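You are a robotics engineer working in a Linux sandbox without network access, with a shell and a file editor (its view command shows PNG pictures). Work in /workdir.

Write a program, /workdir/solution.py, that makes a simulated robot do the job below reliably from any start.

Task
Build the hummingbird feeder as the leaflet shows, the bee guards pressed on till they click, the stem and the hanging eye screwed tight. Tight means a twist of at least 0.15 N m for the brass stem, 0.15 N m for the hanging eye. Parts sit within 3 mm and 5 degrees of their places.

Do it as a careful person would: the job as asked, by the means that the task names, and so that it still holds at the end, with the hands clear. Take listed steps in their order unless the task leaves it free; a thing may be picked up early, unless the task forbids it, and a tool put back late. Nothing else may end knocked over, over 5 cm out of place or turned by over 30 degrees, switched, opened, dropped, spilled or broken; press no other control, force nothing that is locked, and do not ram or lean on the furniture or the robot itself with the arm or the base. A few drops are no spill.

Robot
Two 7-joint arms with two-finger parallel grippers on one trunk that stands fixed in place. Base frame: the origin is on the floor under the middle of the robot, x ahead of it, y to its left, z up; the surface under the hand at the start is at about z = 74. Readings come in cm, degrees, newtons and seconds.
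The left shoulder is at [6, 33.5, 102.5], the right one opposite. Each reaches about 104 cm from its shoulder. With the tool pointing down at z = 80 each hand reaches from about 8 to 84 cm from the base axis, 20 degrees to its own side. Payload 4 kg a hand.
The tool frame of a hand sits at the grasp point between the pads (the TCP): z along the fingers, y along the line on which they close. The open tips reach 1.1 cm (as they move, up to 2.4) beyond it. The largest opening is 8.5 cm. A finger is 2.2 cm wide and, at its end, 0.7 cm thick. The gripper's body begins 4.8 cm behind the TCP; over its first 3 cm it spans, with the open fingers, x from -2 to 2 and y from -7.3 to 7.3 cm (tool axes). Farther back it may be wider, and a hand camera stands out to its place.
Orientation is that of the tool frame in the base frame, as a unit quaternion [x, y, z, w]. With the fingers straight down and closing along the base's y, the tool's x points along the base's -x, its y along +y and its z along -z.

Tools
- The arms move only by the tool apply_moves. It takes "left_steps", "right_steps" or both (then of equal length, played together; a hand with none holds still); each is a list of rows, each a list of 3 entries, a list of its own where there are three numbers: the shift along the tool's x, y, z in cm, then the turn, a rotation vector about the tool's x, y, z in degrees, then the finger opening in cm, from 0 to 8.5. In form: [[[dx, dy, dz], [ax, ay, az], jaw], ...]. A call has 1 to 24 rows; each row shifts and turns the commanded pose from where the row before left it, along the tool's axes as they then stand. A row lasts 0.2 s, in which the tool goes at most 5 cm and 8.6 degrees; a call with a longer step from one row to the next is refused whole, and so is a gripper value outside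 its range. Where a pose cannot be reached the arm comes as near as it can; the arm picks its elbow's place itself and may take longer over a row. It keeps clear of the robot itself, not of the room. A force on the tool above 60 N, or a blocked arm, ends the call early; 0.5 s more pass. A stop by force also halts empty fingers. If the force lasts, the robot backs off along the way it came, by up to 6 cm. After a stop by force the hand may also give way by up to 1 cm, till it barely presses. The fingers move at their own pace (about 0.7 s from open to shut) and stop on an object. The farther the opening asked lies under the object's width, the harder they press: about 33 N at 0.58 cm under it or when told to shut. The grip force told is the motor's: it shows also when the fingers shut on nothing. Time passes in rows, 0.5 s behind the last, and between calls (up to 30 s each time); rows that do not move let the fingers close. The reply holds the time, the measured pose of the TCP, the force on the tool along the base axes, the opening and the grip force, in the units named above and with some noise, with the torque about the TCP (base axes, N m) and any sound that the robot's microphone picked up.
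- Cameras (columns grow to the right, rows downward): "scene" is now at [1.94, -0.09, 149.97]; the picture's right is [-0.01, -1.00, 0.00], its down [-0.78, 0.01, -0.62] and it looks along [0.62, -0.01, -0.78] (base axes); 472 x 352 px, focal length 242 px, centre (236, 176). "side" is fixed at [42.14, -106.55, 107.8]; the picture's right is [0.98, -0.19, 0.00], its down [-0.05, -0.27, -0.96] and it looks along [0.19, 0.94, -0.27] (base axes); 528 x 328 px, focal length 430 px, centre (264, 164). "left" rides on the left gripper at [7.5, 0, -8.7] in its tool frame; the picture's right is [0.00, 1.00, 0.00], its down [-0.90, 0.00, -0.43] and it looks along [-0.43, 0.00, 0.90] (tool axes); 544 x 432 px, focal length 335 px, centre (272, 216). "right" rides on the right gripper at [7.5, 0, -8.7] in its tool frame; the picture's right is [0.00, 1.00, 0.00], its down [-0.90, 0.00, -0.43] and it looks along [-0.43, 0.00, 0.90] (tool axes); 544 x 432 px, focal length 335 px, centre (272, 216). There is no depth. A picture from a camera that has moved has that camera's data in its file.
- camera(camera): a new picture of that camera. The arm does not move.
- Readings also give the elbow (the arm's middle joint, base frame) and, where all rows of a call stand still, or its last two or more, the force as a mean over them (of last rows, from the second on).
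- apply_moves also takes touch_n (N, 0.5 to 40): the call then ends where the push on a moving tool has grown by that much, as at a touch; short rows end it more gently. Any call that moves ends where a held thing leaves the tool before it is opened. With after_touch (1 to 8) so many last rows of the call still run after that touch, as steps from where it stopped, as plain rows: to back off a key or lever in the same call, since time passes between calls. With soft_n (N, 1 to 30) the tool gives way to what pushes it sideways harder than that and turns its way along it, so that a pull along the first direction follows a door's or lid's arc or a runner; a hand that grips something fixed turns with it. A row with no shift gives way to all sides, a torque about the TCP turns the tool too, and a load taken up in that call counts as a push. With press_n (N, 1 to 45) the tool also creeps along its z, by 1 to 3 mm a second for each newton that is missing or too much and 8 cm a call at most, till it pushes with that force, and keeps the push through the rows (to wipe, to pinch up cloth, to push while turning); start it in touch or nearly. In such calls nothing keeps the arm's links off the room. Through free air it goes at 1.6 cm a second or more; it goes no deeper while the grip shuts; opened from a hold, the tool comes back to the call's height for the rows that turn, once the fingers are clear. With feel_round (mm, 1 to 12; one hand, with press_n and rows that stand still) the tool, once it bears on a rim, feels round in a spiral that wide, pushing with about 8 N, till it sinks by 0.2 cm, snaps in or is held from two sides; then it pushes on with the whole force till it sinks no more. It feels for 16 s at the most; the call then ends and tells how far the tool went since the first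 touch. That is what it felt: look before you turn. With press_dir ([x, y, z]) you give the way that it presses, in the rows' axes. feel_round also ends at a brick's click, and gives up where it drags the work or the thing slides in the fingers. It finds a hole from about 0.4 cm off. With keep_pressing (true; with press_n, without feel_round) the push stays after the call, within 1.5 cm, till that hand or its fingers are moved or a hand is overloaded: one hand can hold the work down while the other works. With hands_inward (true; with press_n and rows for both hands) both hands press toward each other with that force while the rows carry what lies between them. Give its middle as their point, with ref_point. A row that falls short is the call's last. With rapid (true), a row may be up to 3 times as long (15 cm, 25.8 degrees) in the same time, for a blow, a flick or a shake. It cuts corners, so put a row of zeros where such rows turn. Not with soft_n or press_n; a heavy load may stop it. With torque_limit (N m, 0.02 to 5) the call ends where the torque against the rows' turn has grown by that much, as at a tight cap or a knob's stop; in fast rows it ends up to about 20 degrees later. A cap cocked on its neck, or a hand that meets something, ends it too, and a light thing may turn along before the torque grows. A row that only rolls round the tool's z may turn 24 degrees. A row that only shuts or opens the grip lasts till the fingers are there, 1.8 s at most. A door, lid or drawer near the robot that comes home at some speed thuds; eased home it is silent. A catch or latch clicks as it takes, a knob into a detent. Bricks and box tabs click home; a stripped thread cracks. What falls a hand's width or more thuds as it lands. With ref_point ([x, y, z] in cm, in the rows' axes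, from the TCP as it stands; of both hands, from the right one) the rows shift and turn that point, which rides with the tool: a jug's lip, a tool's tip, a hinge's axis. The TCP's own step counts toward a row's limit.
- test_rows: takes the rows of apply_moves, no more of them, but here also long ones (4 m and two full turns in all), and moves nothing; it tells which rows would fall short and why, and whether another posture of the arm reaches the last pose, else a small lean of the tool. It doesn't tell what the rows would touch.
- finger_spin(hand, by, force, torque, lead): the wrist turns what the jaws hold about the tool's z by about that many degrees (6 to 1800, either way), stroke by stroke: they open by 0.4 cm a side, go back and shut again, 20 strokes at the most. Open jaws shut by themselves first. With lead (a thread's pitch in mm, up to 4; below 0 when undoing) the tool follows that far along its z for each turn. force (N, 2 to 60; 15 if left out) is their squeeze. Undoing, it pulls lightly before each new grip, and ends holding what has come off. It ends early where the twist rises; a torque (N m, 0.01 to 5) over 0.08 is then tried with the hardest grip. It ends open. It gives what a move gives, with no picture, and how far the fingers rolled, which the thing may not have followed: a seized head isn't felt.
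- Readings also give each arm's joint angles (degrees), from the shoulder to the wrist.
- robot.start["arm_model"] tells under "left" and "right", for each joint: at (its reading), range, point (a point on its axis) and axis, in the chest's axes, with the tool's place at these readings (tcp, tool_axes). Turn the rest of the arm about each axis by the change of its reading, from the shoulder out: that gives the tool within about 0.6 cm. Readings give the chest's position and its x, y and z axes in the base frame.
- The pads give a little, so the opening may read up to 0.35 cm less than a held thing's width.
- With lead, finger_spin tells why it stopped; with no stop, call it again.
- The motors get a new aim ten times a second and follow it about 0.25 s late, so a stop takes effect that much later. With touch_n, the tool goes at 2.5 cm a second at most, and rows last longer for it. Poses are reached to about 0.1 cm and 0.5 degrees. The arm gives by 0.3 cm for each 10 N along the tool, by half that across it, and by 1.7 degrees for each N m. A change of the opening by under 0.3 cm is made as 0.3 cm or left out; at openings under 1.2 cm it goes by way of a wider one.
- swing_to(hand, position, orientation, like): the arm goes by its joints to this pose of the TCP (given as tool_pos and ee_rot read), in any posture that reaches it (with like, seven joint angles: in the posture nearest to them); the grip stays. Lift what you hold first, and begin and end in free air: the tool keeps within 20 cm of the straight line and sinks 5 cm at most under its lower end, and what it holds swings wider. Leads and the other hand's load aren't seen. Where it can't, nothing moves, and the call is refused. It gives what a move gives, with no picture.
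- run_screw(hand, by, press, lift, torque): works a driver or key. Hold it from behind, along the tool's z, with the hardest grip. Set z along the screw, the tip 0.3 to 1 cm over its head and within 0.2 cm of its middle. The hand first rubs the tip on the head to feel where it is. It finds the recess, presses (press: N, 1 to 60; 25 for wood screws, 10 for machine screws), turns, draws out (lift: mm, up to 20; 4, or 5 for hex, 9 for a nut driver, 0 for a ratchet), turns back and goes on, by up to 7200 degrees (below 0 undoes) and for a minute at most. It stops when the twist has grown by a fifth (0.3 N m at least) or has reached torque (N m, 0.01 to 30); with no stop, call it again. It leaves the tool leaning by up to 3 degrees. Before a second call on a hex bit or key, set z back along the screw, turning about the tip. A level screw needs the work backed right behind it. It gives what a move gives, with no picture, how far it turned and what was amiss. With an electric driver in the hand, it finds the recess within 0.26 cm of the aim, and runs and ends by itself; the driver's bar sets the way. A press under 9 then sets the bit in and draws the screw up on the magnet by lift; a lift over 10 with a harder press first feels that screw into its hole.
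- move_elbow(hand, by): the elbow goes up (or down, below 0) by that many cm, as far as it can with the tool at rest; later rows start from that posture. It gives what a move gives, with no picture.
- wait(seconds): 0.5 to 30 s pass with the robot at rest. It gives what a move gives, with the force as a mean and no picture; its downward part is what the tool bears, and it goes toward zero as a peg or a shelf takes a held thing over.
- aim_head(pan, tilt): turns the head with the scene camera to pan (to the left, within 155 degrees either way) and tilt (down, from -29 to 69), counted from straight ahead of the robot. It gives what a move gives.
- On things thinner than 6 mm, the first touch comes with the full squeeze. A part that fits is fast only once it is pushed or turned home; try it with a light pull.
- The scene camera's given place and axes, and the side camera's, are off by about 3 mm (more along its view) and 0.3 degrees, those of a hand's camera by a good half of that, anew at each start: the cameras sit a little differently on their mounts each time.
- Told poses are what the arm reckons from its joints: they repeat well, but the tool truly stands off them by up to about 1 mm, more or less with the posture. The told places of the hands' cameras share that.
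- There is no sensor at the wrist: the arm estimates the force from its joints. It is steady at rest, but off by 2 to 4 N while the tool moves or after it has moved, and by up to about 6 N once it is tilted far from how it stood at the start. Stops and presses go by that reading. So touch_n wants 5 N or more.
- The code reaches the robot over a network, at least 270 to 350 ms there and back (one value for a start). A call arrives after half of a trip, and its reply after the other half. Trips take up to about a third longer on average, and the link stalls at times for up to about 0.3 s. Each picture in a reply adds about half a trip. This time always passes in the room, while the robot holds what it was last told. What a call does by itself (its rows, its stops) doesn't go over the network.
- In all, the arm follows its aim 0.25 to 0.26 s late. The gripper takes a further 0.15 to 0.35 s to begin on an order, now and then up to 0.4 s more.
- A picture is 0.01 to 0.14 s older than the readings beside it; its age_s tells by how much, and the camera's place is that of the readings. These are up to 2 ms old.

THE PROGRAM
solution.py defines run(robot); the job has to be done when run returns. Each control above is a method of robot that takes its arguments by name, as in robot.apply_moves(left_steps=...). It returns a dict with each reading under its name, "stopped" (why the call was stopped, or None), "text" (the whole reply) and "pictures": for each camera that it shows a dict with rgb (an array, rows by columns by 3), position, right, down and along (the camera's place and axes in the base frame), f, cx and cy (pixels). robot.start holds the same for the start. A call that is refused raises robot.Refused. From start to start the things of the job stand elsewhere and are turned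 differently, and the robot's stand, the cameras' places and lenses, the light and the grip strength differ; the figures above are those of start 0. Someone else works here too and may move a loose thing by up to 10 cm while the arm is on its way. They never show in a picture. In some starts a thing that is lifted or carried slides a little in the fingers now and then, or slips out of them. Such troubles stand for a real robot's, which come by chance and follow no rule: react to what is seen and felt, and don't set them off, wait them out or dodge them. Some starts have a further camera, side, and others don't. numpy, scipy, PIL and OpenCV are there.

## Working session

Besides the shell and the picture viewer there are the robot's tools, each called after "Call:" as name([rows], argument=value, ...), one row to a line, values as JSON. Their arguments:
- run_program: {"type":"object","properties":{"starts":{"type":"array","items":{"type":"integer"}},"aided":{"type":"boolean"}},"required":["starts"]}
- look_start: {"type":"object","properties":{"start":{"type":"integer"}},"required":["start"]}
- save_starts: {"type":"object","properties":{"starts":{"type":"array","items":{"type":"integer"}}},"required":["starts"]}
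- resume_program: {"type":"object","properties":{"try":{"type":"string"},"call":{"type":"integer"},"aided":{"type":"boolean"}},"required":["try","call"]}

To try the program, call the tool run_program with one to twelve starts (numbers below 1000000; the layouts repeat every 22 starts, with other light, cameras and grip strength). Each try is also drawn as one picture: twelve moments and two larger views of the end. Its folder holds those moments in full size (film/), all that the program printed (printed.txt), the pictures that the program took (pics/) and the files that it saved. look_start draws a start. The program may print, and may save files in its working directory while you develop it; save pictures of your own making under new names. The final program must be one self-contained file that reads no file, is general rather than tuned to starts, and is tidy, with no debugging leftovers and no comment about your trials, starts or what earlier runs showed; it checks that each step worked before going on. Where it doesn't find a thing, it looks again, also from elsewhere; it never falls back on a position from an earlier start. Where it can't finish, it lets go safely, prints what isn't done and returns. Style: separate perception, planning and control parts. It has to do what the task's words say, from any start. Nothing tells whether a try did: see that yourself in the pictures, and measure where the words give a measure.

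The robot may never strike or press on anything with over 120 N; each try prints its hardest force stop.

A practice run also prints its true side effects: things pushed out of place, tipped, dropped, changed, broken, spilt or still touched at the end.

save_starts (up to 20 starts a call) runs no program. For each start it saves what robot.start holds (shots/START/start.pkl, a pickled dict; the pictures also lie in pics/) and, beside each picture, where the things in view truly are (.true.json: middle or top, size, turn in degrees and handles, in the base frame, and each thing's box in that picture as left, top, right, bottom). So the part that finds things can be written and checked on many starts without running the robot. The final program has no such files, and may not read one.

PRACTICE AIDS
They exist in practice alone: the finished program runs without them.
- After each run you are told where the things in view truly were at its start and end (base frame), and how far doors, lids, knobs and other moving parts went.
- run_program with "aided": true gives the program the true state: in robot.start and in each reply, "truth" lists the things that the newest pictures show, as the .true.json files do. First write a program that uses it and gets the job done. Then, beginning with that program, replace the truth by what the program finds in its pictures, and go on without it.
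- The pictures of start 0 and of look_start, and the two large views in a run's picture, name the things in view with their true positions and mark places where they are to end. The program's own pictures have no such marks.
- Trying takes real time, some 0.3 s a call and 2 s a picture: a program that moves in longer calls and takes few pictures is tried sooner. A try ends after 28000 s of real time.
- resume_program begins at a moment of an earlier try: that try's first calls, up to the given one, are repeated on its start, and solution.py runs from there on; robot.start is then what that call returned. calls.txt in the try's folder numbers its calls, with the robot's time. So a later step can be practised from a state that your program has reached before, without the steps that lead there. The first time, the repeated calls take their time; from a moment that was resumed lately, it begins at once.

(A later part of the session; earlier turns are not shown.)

```bash
cd /workdir; ls; wc -l src/*.py; cat mk.sh; cat tmp/rp.py
```

```text
feeder.py
mk.sh
pics
runs
shots
solution.py
src
start0
tmp
   193 src/a_base.py
   816 src/b_perception.py
   591 src/c_planning.py
   775 src/d_control.py
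    73 src/e_dev.py
    26 src/f_drop.py
    34 src/g_tumble.py
  2508 total
#!/bin/bash
cd /workdir
cat src/a_base.py src/b_perception.py src/c_planning.py src/d_control.py > feeder.py
case "$1" in
 final) cp feeder.py solution.py;;
 drop) cat feeder.py src/e_dev.py src/f_drop.py > solution.py;;
 tumble) cat feeder.py src/e_dev.py src/g_tumble.py > solution.py;;
 *) cat feeder.py src/e_dev.py > solution.py;;
esac
python3 -c "import ast;ast.parse(open('solution.py').read())"
"""replay helpers: scene and arm at a given call of a run"""
import sys,re; sys.path[:0]=['/workdir/tmp']
from sv import *
import feeder as F
def joints_at(run,hand,n):
    q=None
    for l in open(glob.glob(f'/workdir/runs/{run}')[0]+'/log.txt'):
        m=re.match(r'(\d+) \S* \d+s (\w) \d+ \[(.*?)\].* w (\S+) .* q \[(.*?)\]',l)
        if m and int(m[1])<=n and m[2]==hand[0]: q=np.array(m[5].split(),float); w=float(m[4]); p=np.array(m[3].split(),float)
    return q,w,p
def job_at(run,n,S=None,verbose=False):
    S=S or load(run); st=pickle.load(open('/workdir/shots/0/start.pkl','rb'))
    class R: start=st
    job=Job(R); sc=job.scene
    for s in S:
        if s['n']>n: break
        if s['feeder']: sc.feeder=feeder_of(s)
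        t=s['tag']
        if t.startswith('first_look') or t.endswith('sight.look') or 'look_over' in t and 'confirm' not in t or 'search' in t:
            v=view(s,S); seen=sc.note(v)
            if verbose: print(s['n'],t,[(p.kind,p.middle[:2].round(1).tolist(),round(tilt_of(p.pose)),round(p.quality,2)) for p in seen])
            if t.startswith('first_look'): sc.chart(v); last=s['n']
            elif not sc.room.any(): sc.finish_chart()
        if t.endswith('pinch.look'):
            c=min(sc.loose,key=lambda p:gap(p.middle,place_of(s['tool']))-10*(p.kind=='ring')*(gap(p.middle,place_of(s['tool']))<11)); sc.loose.remove(c)
    for h,a in job.arms.items():
        q,w,p=joints_at(run,h,n); T=a.chain.forward(q[None])[0][0]; T[:3,3]=p
        job.link.readings.update({h+'_joint angles':q,h+'_width':w,h+'_tool_pos':p,h+'_ee_rot':Rotation.from_matrix(T[:3,:3]).as_quat()}); a.aim=a.pose; a.jaw=w
    return job
```

```bash
cd /workdir; cat src/a_base.py src/b_perception.py
```

```text
"""Builds the hummingbird feeder of the leaflet with two arms and their hand cameras.

The file has four parts: models of the parts and the gripper, perception, planning and
control.  Lengths are in cm, angles in degrees, and poses are 4 x 4 matrices in the base frame.
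"""
import copy
import itertools
import re
from contextlib import suppress
from dataclasses import dataclass, replace
from functools import cache

import cv2
import numpy as np
from scipy import ndimage
from scipy.optimize import least_squares
from scipy.spatial import cKDTree
from scipy.spatial.transform import Rotation

# ======================================================================================
# Models
# ======================================================================================

TABLE = 74.0
X, Y, Z = np.eye(3)


def unit(v):
    return v / np.linalg.norm(v)


def wrap(angle, period=360):
    return (angle + period / 2) % period - period / 2


def heading(angle):
    return np.array([np.cos(np.radians(angle)), np.sin(np.radians(angle)), 0])


def azimuth(v):
    return np.degrees(np.arctan2(v[1], v[0]))


def gap(a, b):
    """Distance as seen from above."""
    return np.linalg.norm(np.asarray(a)[..., :2] - np.asarray(b)[..., :2], axis=-1)


def shift(v):
    pose = np.eye(4)
    pose[:3, 3] = v
    return pose


def turn(axis, angle, pivot=(0, 0, 0)):
    pose = np.eye(4)
    pose[:3, :3] = cv2.Rodrigues(np.radians(angle) * np.asarray(axis, float))[0]
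    pose[:3, 3] = pivot - pose[:3, :3] @ pivot
    return pose


def rotation_vector(pose):
    return Rotation.from_matrix(pose[:3, :3]).as_rotvec(degrees=True)


def inverse(pose):
    return np.linalg.inv(pose)


def carry(pose, points):
    return np.asarray(points) @ pose[:3, :3].T + pose[:3, 3]


def place_of(pose):
    return pose[:3, 3]


def tilt_of(pose):
    return np.degrees(np.arccos(np.clip(pose[2, 2], -1, 1)))


def upright(place, height, spin=0):
    return shift([place[0], place[1], height]) @ turn(Z, spin)


def at_height(pose, height):
    return shift(Z * (height - pose[2, 3])) @ pose


# A shape is a list of convex pieces, each given by its corner points.  A part's frame has its
# origin in the middle of its foot and z along its axis.

def circle(radius, z, centre=(0, 0, 0), count=None):
    angles = np.linspace(0, 2 * np.pi, count or int(12 + 7 * radius), endpoint=False)
    return np.c_[radius * np.cos(angles), radius * np.sin(angles), np.full(len(angles), z)] + centre


def lathe(*profile, centre=(0, 0, 0)):
    """A convex solid of revolution through these (radius, height) pairs."""
    return np.vstack([circle(radius, z, centre) for radius, z in profile])


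def drum(radius, bottom, top, centre=(0, 0, 0)):
    return lathe((radius, bottom), (radius, top), centre=centre)


def hoop(radius, section, count):
    """A ring about z with this cross-section, given as (outward, upward) pairs."""
    cuts = [np.array([(radius + out) * heading(angle) + up * Z for out, up in section])
            for angle in np.linspace(0, 360, count + 1)]
    return [np.vstack(pair) for pair in zip(cuts, cuts[1:])]


def round_section(radius, z):
    return circle(radius, 0, (0, z, 0), 12)[:, :2]


def box(x, y, z):
    return np.array(list(itertools.product(x, y, z)), float)


def cloud(shape, pitch=0.6):
    """Points spread through a shape, its corners first."""
    points = list(shape)
    for piece in shape:
        ends = piece[::max(1, len(piece) // 40)]
        for share in np.linspace(0, 0.5, int(np.ptp(piece, axis=0).max() / pitch / 2) + 2)[1:]:
            points.append((ends[:, None] * share + ends * (1 - share)).reshape(-1, 3))
    points = np.vstack(points)
    return points[np.unique(np.round(points / pitch), axis=0, return_index=True)[1]]


def fivefold(piece):
    return [carry(turn(Z, 72 * k), piece) for k in range(5)]


BIG, ON_PORT = ("dish", "ring", "cover"), ("flower", "guard")
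PORT_RADIUS, PORT_TOP, PLATE_TOP, BOSS_TOP = 5.1, 2.9, 0.85, 2.5
PERCH_RADIUS, PERCH_HEIGHT = 10.1, 1.28
DISH_BODY = [lathe((6.0, 0), (8.1, 1.3), (8.1, 1.5)), drum(7.38, 1.5, 3.27)]
ROD = [drum(0.25, 3.3, 6.4)]
PERCH = hoop(PERCH_RADIUS, round_section(0.31, PERCH_HEIGHT), 60)
THREAD = [drum(0.25, 5.8, 9.4)]
SHAPES = {
    "dish": DISH_BODY + ROD,
    "ring": PERCH + hoop(7.73, [(-0.2, 0), (0.2, 0), (0.2, 1.27), (-0.2, 1.27)], 48)
    + fivefold(np.vstack([box([7.9], [-0.2, 0.2], [0.9, 1.3]), box([10.0], [-0.2, 0.2], [1.1, 1.5])])),
    "cover": [lathe((7.85, 0), (7.93, 0.4), (7.93, PLATE_TOP)), drum(1.3, PLATE_TOP, BOSS_TOP)]
    + fivefold(drum(0.42, PLATE_TOP, PORT_TOP, (PORT_RADIUS, 0, 0))),
    "stem": [drum(1.3, 0, 1.4), drum(0.4, 1.4, 5.4), drum(0.9, 5.4, 5.8)] + THREAD,
    "flower": fivefold(np.vstack([circle(1.25, 0), lathe((0.78, 0.3), (0.86, 1.2), centre=(0.8, 0, 0))])),
    "guard": [lathe((0.81, 0), (0.81, 1.23), (0.47, 1.57))],
    "moat": [lathe((2.28, 0), (2.44, 2.55)), drum(0.7, 2.5, 2.8)],
    "eye": [lathe((1.1, 0), (1.1, 1.3), (0.8, 1.7))]
    + [carry(shift(3.35 * Z) @ turn(Y, 90), piece) for piece in hoop(1.63, round_section(0.22, 0), 24)],
}
HEIGHT = {kind: np.vstack(shape)[:, 2].max() for kind, shape in SHAPES.items()}
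CLOUD = {kind: cloud(shape, 0.8 if kind in BIG else 0.35) for kind, shape in SHAPES.items()}
RADIUS = {kind: max(gap(points, Z).max(), HEIGHT[kind] / 2) for kind, points in CLOUD.items()}

# Heights of a part's foot above the table: where it meets what it goes on, and where it ends.
ENTRY = {"ring": 3.3, "cover": 6.4, "stem": 6.4, "flower": 5.8, "guard": 5.8, "moat": 14.75, "eye": 14.75}
SEAT = {"ring": 1.5, "cover": 2.9, "stem": 5.37, "flower": 3.77, "guard": 5.0, "moat": 11.05, "eye": 13.8}
THREAD_TRAVEL = {"stem": 0.5, "eye": 0.42}
SHORT_OF_SEAT = {"guard": 0.2, **THREAD_TRAVEL}

OPEN, SHUT = 8.5, 0.0
CAMERA = np.array([7.5, 0, -8.7])
SHOULDERS, REACH = np.array([[6, 33.5], [6, -33.5]]), 94


def finger_end(width):
    """How far the fingertips reach beyond the TCP at this opening."""
    return np.sqrt(5.75 ** 2 - (width / 2 - 0.55) ** 2) - 3.3


def finger_boxes(width):
    """Pads, their backs and the links of both fingers, as (x, y, z) ranges in the tool frame."""
    side, end = width / 2, finger_end(width)
    one = [((-1.1, 1.1), (side, side + 0.75), (end - 3.75, end)),
           ((-0.75, 0.75), (side + 0.75, side + 1.4), (end - 3.75, end - 0.65)),
           ((-2.0, 2.0), (side + 0.3, side + 2.0), (-5.5, end - 3.8)),
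           ((-1.4, 1.4), (side + 0.3, side + 3.9), (-6.0, end - 3.9)),
           ((-2.0, 2.0), (0, max(5.2, side + 3.1)), (-8.0, -4.8))]
    return [(x, sorted(sign * np.array(y)), z) for x, y, z in one for sign in (1, -1)]


def gripper_boxes(width):
    """The fingers, then the body, the block on its back, the camera and the camera's mount."""
    return finger_boxes(width) + [
        ((-3.0, 3.0), (-4.2, 4.2), (-10.0, -8.0)), ((-4.2, 4.2), (-4.2, 4.2), (-31.0, -10.0)),
        ((-5.4, -2.7), (-1.3, 1.3), (-12.0, -8.4)), ((6.7, 9.7), (-1.5, 1.5), (-11.5, -8.3)),
        ((2.0, 8.2), (-2.5, 2.5), (-17.5, -11.0))]


# ======================================================================================
# Perception
# ======================================================================================

COLOUR = {"dish": "pale", "ring": "red", "cover": "red", "moat": "red",
          "flower": "white", "guard": "gold", "stem": "gold", "eye": "gold"}
COUNT = {kind: 5 if kind in ("flower", "guard") else 1 for kind in COLOUR}
SPAN = {"dish": (11, 24), "ring": (13, 28), "cover": (11, 22), "moat": (4, 10),
        "flower": (2.2, 5), "guard": (1.1, 3.2), "stem": (2.4, 16), "eye": (2.4, 10)}
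HOLES = {"flower": (1.2, 0.45, 0.9), "cover": (BOSS_TOP, 0.35, 0.8), "moat": (2.8, 0.35, 0.65)}
PORT_DOT = (0.15, 0.33)
ROSETTE = 0.31
STEM_OVER_RED = [drum(1.3, 1.25, 1.4)] + SHAPES["stem"][1:]  # the nut's side mirrors the cover
FALLEN_TILTS = {"stem": (95.4,), "eye": (103,), "guard": (90, 180), "moat": (86.4, 180), "flower": (90, 180)}


def grow(mask, pixels):
    kernel = cv2.getStructuringElement(cv2.MORPH_ELLIPSE, (2 * pixels + 1,) * 2)
    return cv2.dilate(mask.astype(np.uint8), kernel) > 0


def sample(image, pixels, order=1):
    return ndimage.map_coordinates(image, [pixels[..., 1], pixels[..., 0]], order=order, mode="nearest")


def edge_distance(mask):
    """Pixels from the mask's edge, negative inside."""
    inside = mask.astype(np.uint8)
    return (cv2.distanceTransform(1 - inside, cv2.DIST_L2, 3).clip(0, 200)
            - cv2.distanceTransform(inside, cv2.DIST_L2, 3).clip(0, 200) + inside - 0.5)


def peak_of(grid, values, radius):
    """The middle of the highest peak of values on a grid, and its height."""
    peak, best = values.max(), grid[np.unravel_index(values.argmax(), values.shape)]
    weights = np.maximum(values - peak + 0.3 * abs(peak) + 1e-6, 0) * (gap(grid, best) < radius)
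    return (grid * weights[..., None]).sum(axis=(0, 1)) / weights.sum(), peak


def camera_pose(picture):
    pose = shift(picture["position"])
    pose[:3, :3] = np.transpose([picture["right"], picture["down"], picture["along"]])
    return pose


def chroma(rgb):
    """Logarithms of red and of blue over green."""
    log = np.log(rgb + 10)
    return log[..., 0] - log[..., 1], log[..., 2] - log[..., 1]


def table_colour(picture):
    rgb = picture["rgb"].astype(np.float32)
    red, blue = chroma(rgb)
    return np.median(rgb[(red + blue < -0.15) & (abs(red - blue) < 0.25) & (rgb[..., 1] > 50)], axis=0)


class View:
    """A picture from a hand's camera, sorted by colour, with the camera's corrected place."""

    def __init__(self, picture, tool, width, table, mount_error=(0, 0, 0)):
        self.tool = tool
        self.axes = np.array([picture["right"], picture["down"], picture["along"]], float)
        self.eye = np.array(picture["position"], float) + tool[:3, :3] @ mount_error
        self.focal = picture["f"]
        self.centre = np.array([picture["cx"], picture["cy"]]) - 0.5
        self.rgb = cv2.GaussianBlur(picture["rgb"].astype(np.float32), (0, 0), 0.6)
        self.size = self.rgb.shape[:2]
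        red, blue = chroma(self.rgb)
        table_red, table_blue = chroma(table)
        light = self.rgb.max(axis=2) / table.max()
        gold = (blue < table_blue - 0.18) & (red < -1.2 * blue)
        ruddy = (red > 0.3) & ~gold
        green = (red + blue < 0.55 * (table_red + table_blue)) & ~gold & (light > 0.2)
        white = ~(gold | ruddy | green) & (light > 0.3)
        self.masks = {"gold": gold, "red": ruddy, "white": white, "pale": white | gold,
                      "table": green, "dark": light < 0.55}
        self.hidden = grow(self.draw([box(*b) for b in finger_boxes(width)], tool), 2)

    def without(self, covered):
        """This view with further pixels counted as hidden."""
        view = copy.copy(self)
        view.hidden = self.hidden | covered
        return view

    def behind(self, part):
        """This view with what a part covers counted as hidden."""
        return self.without(grow(self.draw(part.shape, part.pose), 4))

    def crop(self, low, high):
        """The part of this view between two corners, and its window in the whole."""
        low, high = np.maximum(low, 0).astype(int), np.maximum(high, 0).astype(int)
        window = np.s_[low[1]:high[1], low[0]:high[0]]
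        view = copy.copy(self)
        view.centre, view.rgb, view.hidden = self.centre - low, self.rgb[window], self.hidden[window]
        view.masks = {name: mask[window] for name, mask in self.masks.items()}
        view.size = view.hidden.shape
        return view, window

    def project(self, points):
        local = (np.asarray(points) - self.eye) @ self.axes.T
        return self.centre + self.focal * local[..., :2] / np.maximum(local[..., 2:], 0.5)

    def scale(self, point):
        """Pixels to the centimetre at a point."""
        return self.focal / np.linalg.norm(point - self.eye)

    def on_level(self, pixels, height):
        offsets = (np.asarray(pixels, float) - self.centre) / self.focal
        rays = offsets @ self.axes[:2] + self.axes[2]
        return self.eye + rays * (height - self.eye[2]) / np.minimum(rays[..., 2:], -0.02)

    def clear(self, pixels):
        """Which of these pixels lie in the picture and are not covered."""
        inside = ((pixels > 1) & (pixels < np.array(self.size[::-1]) - 2)).all(axis=-1)
        return inside & ~sample(self.hidden, pixels, 0)

    def hulls(self, shape, pose):
        """For each piece of a shape, the corners on its outline: in the part's frame and as pixels."""
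        points = np.vstack(shape)
        pixels = self.project(carry(pose, points)).astype(np.float32)
        ends = np.cumsum([0] + [len(piece) for piece in shape])
        for first, last in zip(ends, ends[1:]):
            order = first + cv2.convexHull(pixels[first:last], returnPoints=False)[:, 0]
            yield points[order], pixels[order]

    def draw(self, shape, pose):
        image = np.zeros(self.size, np.uint8)
        for _, pixels in self.hulls(shape, pose):
            cv2.fillConvexPoly(image, np.round(pixels * 16).astype(np.int32), 1, shift=4)
        return image > 0

    def outline(self, shape, pose):
        """Points of a shape, in its own frame, that make up the uncovered part of its silhouette here."""
        starts, ends, lengths = [], [], []
        for corners, pixels in self.hulls(shape, pose):
            starts.append(corners)
            ends.append(np.roll(corners, -1, axis=0))
            lengths.append(np.linalg.norm(np.roll(pixels, -1, axis=0) - pixels, axis=1))
        starts, ends = np.vstack(starts), np.vstack(ends)
        walked = np.r_[0, np.cumsum(np.minimum(np.concatenate(lengths), 300))]
        edge, share = np.divmod(np.interp(np.arange(0.01, walked[-1], 1.5), walked, np.arange(len(walked))), 1)
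        edge = edge.astype(int)
        points = starts[edge] + share[:, None] * (ends[edge] - starts[edge])
        inner = ~grow(~self.draw(shape, pose), 1)
        pixels = self.project(carry(pose, points))
        return points[self.clear(pixels) & ~sample(inner, pixels, 0)]

    def share_seen(self, shape, pose):
        return self.clear(self.project(carry(pose, np.vstack(shape)))).mean()

    def overlap(self, shape, pose, mask):
        drawn = self.draw(shape, pose) & ~self.hidden
        return (drawn & mask).sum() / max(1, (drawn | mask & ~self.hidden).sum())

    def fit(self, shape, pose, mask, *freedom, **options):
        return fit_shape([(self, mask)], shape, pose, *freedom, **options)

    def shades(self, points):
        """The logarithms of red, green and blue at these points."""
        return np.log([sample(self.rgb[..., channel], self.project(points)) + 10 for channel in range(3)])

    def level_patch(self, image, point, reach, pitch):
        """A level square about a point: its grid, the image's values there, and which of them count."""
        steps = np.arange(-round(reach / pitch), round(reach / pitch) + 1) * pitch
        grid = point + steps[:, None, None] * X + steps[None, :, None] * Y
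< truncated lines 362-725 >
... self.fitted[kind] = shift(SEAT[kind] * Z) @ turn(Z, spin * (kind != "cover"))
        else:
            self.ports[port] += 1

    def drop(self, kind, port):
        if port is None:
            del self.fitted[kind]
        else:
            self.ports[port] -= 1

    def count(self, kind):
        return sum(part.kind == kind for part in self.parts())

    def free_ports(self, kind):
        if kind not in ON_PORT:
            return [None]
        return [port for port, count in enumerate(self.ports) if count == ON_PORT.index(kind)]

    def marks(self, port):
        """The points that have to be seen to find a port or the axis."""
        if port is None:
            return carry(self.pose, np.vstack(self.brass()))
        return carry(self.seat("cover", port), circle(0.6, PORT_TOP))

    def parts(self):
        return [self.part(kind) for kind in self.fitted] + [
            Part(kind, self.seat(kind, port)) for port, count in enumerate(self.ports) for kind in ON_PORT[:count]]

    def room_to(self, part):
        """How far a part is from the feeder's outline, as seen from above."""
        return gap(part.points, self.place).min() - max(RADIUS[kind] for kind in self.fitted)

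    def silhouette(self, view):
        shapes = [carry(part.pose, piece) for part in self.parts() if part.kind != "ring" for piece in part.shape]
        if "ring" in self.fitted:
            shapes.append(carry(self.pose, drum(PERCH_RADIUS + 0.3, 2.5, 3.1)))
        return grow(view.draw(shapes, np.eye(4)), 4)

    def correct(self, pose):
        """Takes a better pose of the dish and the cover, with the ring left where it was seen."""
        if "ring" in self.fitted:
            self.fitted["ring"] = inverse(pose) @ self.part("ring").pose
        self.pose = pose

    def follow(self, view):
        """Finds the feeder again: by the perch ring once that is on, and then by the brass on its axis."""
        if "ring" in self.fitted:
            ring = find_ring(view, self.part("ring").pose)
            if ring.quality < 0.45:
                return self.centre_on_brass(view, 1.0)
            self.pose = ring.pose @ inverse(self.fitted["ring"])
            self.centre_on_brass(view, 0.35)
            return True
        if self.centre_on_brass(view, 1.0):
            return True
        dish = find_dish(view, self.place)
        if dish.quality > 0.5 and gap(dish.middle, self.place) > 0.5:
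            self.pose = dish.pose
        return self.centre_on_brass(view, 1.5)

    def brass(self):
        """The shape of the thread that stands out on top, in the feeder's frame."""
        top = max(self.fitted, key=lambda kind: self.fitted[kind][2, 3])
        if top == "stem":
            return [carry(self.fitted[top], piece) for piece in SHAPES[top][2:]]
        if top == "moat":
            return [drum(0.25, SEAT["eye"], ENTRY["eye"])]
        return [drum(0.25, SEAT["stem"], ENTRY["stem"])] if top == "cover" else ROD

    def centre_on_brass(self, view, limit):
        if "eye" in self.fitted or view.share_seen(self.brass(), self.pose) < 0.95:
            return False
        pose, quality = view.fit(self.brass(), self.pose, view.masks["gold"], reach=6)
        if quality < 0.55 or gap(place_of(pose), self.place) > limit:
            return False
        self.correct(pose)
        return True

    def find_ports(self, view):
        """Turns the feeder's frame to the ports, by their dots, flowers and guards; tells whether they were seen."""
        spins = azimuth(self.pose[:3, 0]) + np.arange(-36, 36, 0.5)
        spots = self.place + [[PORT_RADIUS * heading(spin + 72 * port) for port in range(5)] for spin in spins]
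        grid, contrast = view.spot_contrast(self.place + (SEAT["cover"] + PORT_TOP) * Z, *PORT_DOT, PORT_RADIUS + 0.4)
        cells = (spots - grid[0, 0]) / (grid[1, 1] - grid[0, 0] + Z)
        dots = sample(ndimage.gaussian_filter(ndimage.maximum_filter(contrast.clip(0), 5), 2), cells[..., 1::-1])

        def showing(kind, radius, height):
            pixels = view.project(spots[:, :, None] + circle(radius, SEAT[kind] + height))
            return (sample(view.masks[COLOUR[kind]], pixels, 0) & view.clear(pixels)).mean(axis=2)

        tops = np.where(np.equal(self.ports, 2), showing("guard", 0.7, 0.8), np.minimum(dots / 0.15, 1))
        score = ndimage.gaussian_filter1d((tops + showing("flower", 1.2, 1.2)).mean(axis=1), 3, mode="wrap")
        seen = score.max() > np.median(score) + 0.18
        if seen:
            self.correct(upright(self.place, TABLE, spins[score.argmax()]))
        return seen

    def find_eye(self, view):
        """Sees which way the eye's ring faces; tells whether it was seen."""
        guesses = [self.seat("eye") @ turn(Z, spin) for spin in range(0, 180, 30)]
        fits = [view.fit(SHAPES["eye"][1:], pose, view.masks["gold"], (Z,), (Z,)) for pose in guesses]
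        pose, quality = max(fits, key=lambda fit: fit[1])
        self.add("eye", pose)
        return quality > 0.45

    def port_place(self, view, port):
        """Where a port's dot is seen, or else where it should be."""
        self.find_ports(view)
        top = self.seat("cover", port)[:3, 3] + PORT_TOP * Z
        dot, contrast = view.dark_spot(top, *PORT_DOT, 0.4)
        return dot if contrast > 0.12 else top

    def port_shows(self, view, port):
        """How many parts a port is seen to bear; None where it is hidden."""
        tall = [carry(part.pose, piece) for part in self.parts() if part.kind in ("stem", "moat", "eye")
                for piece in part.shape]
        view = view.without(grow(view.draw(tall, np.eye(4)), 2)) if tall else view
        gold = view.share("gold", carry(self.seat("guard", port), circle(0.6, 1.3)))
        white = view.share("white", carry(self.seat("flower", port), circle(1.2, 1.2)))
        if gold is None or white is None:
            return None
        return 2 if gold > 0.7 else int(white > 0.6)

    def shows(self, view, kind, port):
        """Whether a part is seen on its seat."""
        if kind == "ring":
            ring = find_ring(view, self.part("ring").pose, 3)
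            if not self.centre_on_brass(view, 1.5) or ring.quality < 0.6 or gap(ring.middle, self.place) > 0.3:
                return False
            self.fitted["ring"] = inverse(self.pose) @ ring.pose
            return True
        if not self.follow(view):
            return False
        if port is not None:
            self.find_ports(view)
            return self.port_shows(view, port) == self.ports[port]
        if kind == "moat":
            return (view.share("red", carry(self.seat("moat"), circle(0.65, 0.1))) or 0) > 0.75
        if kind == "stem":
            return self.centre_on_brass(view, 0.6)
        return self.find_ports(view) if kind == "cover" else self.find_eye(view)


class Scene:
    """What is known of the table top: the loose parts, the feeder, and the other things on it."""

    CELLS = np.stack(np.meshgrid(np.arange(15.0, 116), np.arange(-85.0, 86), [TABLE], indexing="ij"), -1)[:, :, 0]

    def __init__(self):
        self.loose = []
        self.feeder = None
        self.viewed = np.zeros(self.CELLS.shape[:2], bool)
        self.bare = self.viewed.copy()
        self.room = np.zeros(self.CELLS.shape[:2])
        self.foreign = np.zeros((0, 3))
        self.failed_grasps = []

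    def known(self, kind):
        return [part for part in self.loose if part.kind == kind]

    def needed(self, kind):
        return COUNT[kind] - (self.feeder.count(kind) if self.feeder else 0)

    def missing(self, kind):
        """Whether a part of this kind is neither fitted nor known to lie somewhere."""
        return len(self.known(kind)) < self.needed(kind)

    def likeliest(self, kind):
        """The best seen parts of a kind, as many as are still needed."""
        return sorted(self.known(kind), key=lambda part: -part.quality)[:self.needed(kind)]

    def remove(self, part):
        self.loose = [old for old in self.loose if old.kind != part.kind or gap(old.middle, part.middle) > 1.5]

    def note(self, view):
        """Brings the loose parts within reach up to date with a view, and gives those seen in it."""
        if self.feeder:
            view = view.without(self.feeder.silhouette(view))
        self.loose = [part for part in self.loose if (view.share("table", part.points) or 0) < 0.9]
        seen = [part for part in find_parts(view)
                if gap(part.middle, SHOULDERS).min() < REACH and not (self.feeder and self.feeder.room_to(part) < 0)]
        for part in seen:
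            part.detail = part.quality * view.scale(part.middle)
            same = [old for old in self.loose
                    if gap(old.middle, part.middle) < (6 if old.kind == part.kind and old.kind in BIG else 1.5)]
            if not any(old.detail > part.detail and gap(old.middle, part.middle) < 1 for old in same):
                self.loose = [old for old in self.loose if old not in same] + [part]
        return seen

    def chart(self, view):
        pixels = view.project(self.CELLS)
        clear = view.clear(pixels)
        self.viewed |= clear
        self.bare |= clear & sample(view.masks["table"], pixels, 0)

    def finish_chart(self):
        """Works out the free table top; what stands on it and is no part counts as tall."""
        top = self.bare.copy()
        for part in self.loose:
            top |= gap(self.CELLS, part.middle) < RADIUS[part.kind] + 2
        labels, _ = ndimage.label(ndimage.binary_opening(top))
        top = ndimage.binary_fill_holes(labels == np.bincount(labels[labels > 0]).argmax())
        hull = cv2.convexHull(cv2.findNonZero(top.astype(np.uint8)))
        within = cv2.fillConvexPoly(np.zeros(top.shape, np.uint8), hull, 1) > 0
        foreign = ndimage.binary_opening(within & self.viewed & ~top, np.ones((3, 3)))
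        edge = self.CELLS[foreign & ~ndimage.binary_erosion(foreign)]
        self.foreign = (edge + np.arange(1, 34, 2)[:, None, None] * Z).reshape(-1, 3)
        self.room = ndimage.distance_transform_edt(np.pad(top, 1))[1:-1, 1:-1]
        self.loose = [part for part in self.loose if self.room_at(part.middle[None]) > 1.5]

    def room_at(self, spots):
        """How far within the free table top these spots are."""
        return sample(self.room, (spots - self.CELLS[0, 0])[..., 1::-1])

    def beyond_table(self, view):
        """The pixels that don't show the table top or what is on it."""
        return self.room_at(view.on_level(np.indices(view.size)[::-1].transpose(1, 2, 0), TABLE)) < 2.5

    def relief(self, view, colour):
        """For each pixel, the top of the known piece that covers it, and whether that piece may show the colour."""
        parts = self.feeder.parts() + [part for part in self.loose if self.feeder.room_to(part) < 22]
        pieces = [(carry(part.pose, piece), COLOUR[part.kind]) for part in parts for piece in part.shape]
        tops, alike = np.zeros(view.size), np.zeros(view.size, bool)
        for piece, own in sorted(pieces, key=lambda pair: pair[0][:, 2].max()):
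            covered = view.draw([piece], np.eye(4))
            tops[covered] = piece[:, 2].max()
            alike[covered] = own in (colour, "gold") or own == "pale" and colour != "red"
        return tops, grow(alike, 3)

    def obstacles(self, but=()):
        """Points of everything on the table, but for the given loose parts and kinds of fitted parts."""
        parts = [part for part in self.loose if part not in but]
        parts += [part for part in (self.feeder.parts() if self.feeder else []) if part.kind not in but]
        return np.vstack([self.foreign] + [part.points for part in parts])


def carve(views, masks, reliefs, place, reach, ceiling):
    """The largest lump of space about the feeder that shows in two of the masks and is not seen to be empty."""
    across, up = np.arange(-reach, reach, 0.3), np.arange(0.3, ceiling, 0.3)
    cells = place + np.stack(np.meshgrid(across, across, up, indexing="ij"), -1)
    votes, empty = np.zeros(cells.shape[:3], int), gap(cells, place) > np.where(up < 8, reach, 6)
    for view, mask, (tops, alike) in zip(views, masks, reliefs):
        pixels = view.project(cells)
        exposed = view.clear(pixels) & ~sample(alike, pixels, 0) & (sample(tops, pixels, 0) < cells[..., 2])
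        shown = sample(grow(mask, 2), pixels, 0)
        votes += exposed & shown
        empty |= exposed & ~shown
    labels, count = ndimage.label((votes >= 2) & ~empty)
    weights = ndimage.sum_labels(np.maximum(votes - 1.7, 0), labels, np.arange(count + 1)) * (np.arange(count + 1) > 0)
    return cells[labels == weights.argmax()] if weights.max() > 30 else None


def find_stray(scene, views, kind):
    """A part that has come down on or beside the feeder, by views from several sides; None if there is none."""
    shape, core = SHAPES[kind], CLOUD[kind].mean(axis=0)
    views = [view.without(scene.beyond_table(view)) for view in views]
    reliefs = [scene.relief(view, COLOUR[kind]) for view in views]
    masks = [ndimage.binary_opening(view.masks[COLOUR[kind]] & ~alike & ~view.hidden)
             for view, (_, alike) in zip(views, reliefs)]
    lump = carve(views, masks, reliefs, scene.feeder.place, 16 + 1.3 * RADIUS[kind], SEAT[kind] + 4.5)
    if lump is None:
        return None
    centre = (lump.min(axis=0) + lump.max(axis=0)) / 2 if kind == "ring" else lump.mean(axis=0)
    sights = [(view.without(grow(alike | (tops > centre[2] + 0.3), 2)), mask & grow(view.draw([lump], np.eye(4)), 4))
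              for view, mask, (tops, alike) in zip(views, masks, reliefs)]

    def agreement(pose):
        return np.mean([view.overlap(shape, pose, mask) - wrong_end(view, Part(kind, pose)) / 2
                        for view, mask in sights])

    poses = [shift(centre) @ turn(Z, direction) @ turn(Y, tilt) @ shift(-core) for tilt, direction in attitudes(kind)]
    poses = poses[:1] + sorted(poses[1:], key=agreement)[-4:]
    fits = [fit_shape(sights, shape, pose, (X, Y, Z), (X, Y, Z), 3 * RADIUS[kind], core) for pose in poses]
    fits += [fit_shape(sights, shape, pose @ turn(X, 180, core), (X, Y, Z), (X, Y, Z), 2, core)
             for pose, _ in fits if kind == "moat"]
    stray = Part(kind, *max(fits, key=lambda fit: fit[1] + agreement(fit[0])))
    if kind in BIG:
        stray.pose = max((stray.pose @ turn(Z, spin) for spin in range(0, 72, 4)), key=agreement)
    on_cover = "cover" in scene.feeder.fitted and gap(stray.points, scene.feeder.place).max() < 8.5
    support = TABLE + on_cover * (SEAT["cover"] + PLATE_TOP)
    if stray.bottom < support + {"moat": 0.2, "flower": 0.8}.get(kind, 0.5):
        if kind == "flower" and not stray.lying:  # its shaded foot makes a level flower seem to lean
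            stray.pose = stray.levelled().pose
        stray.pose = shift((support - stray.bottom) * Z) @ stray.pose
    return stray if stray.quality > 0.35 else None
```

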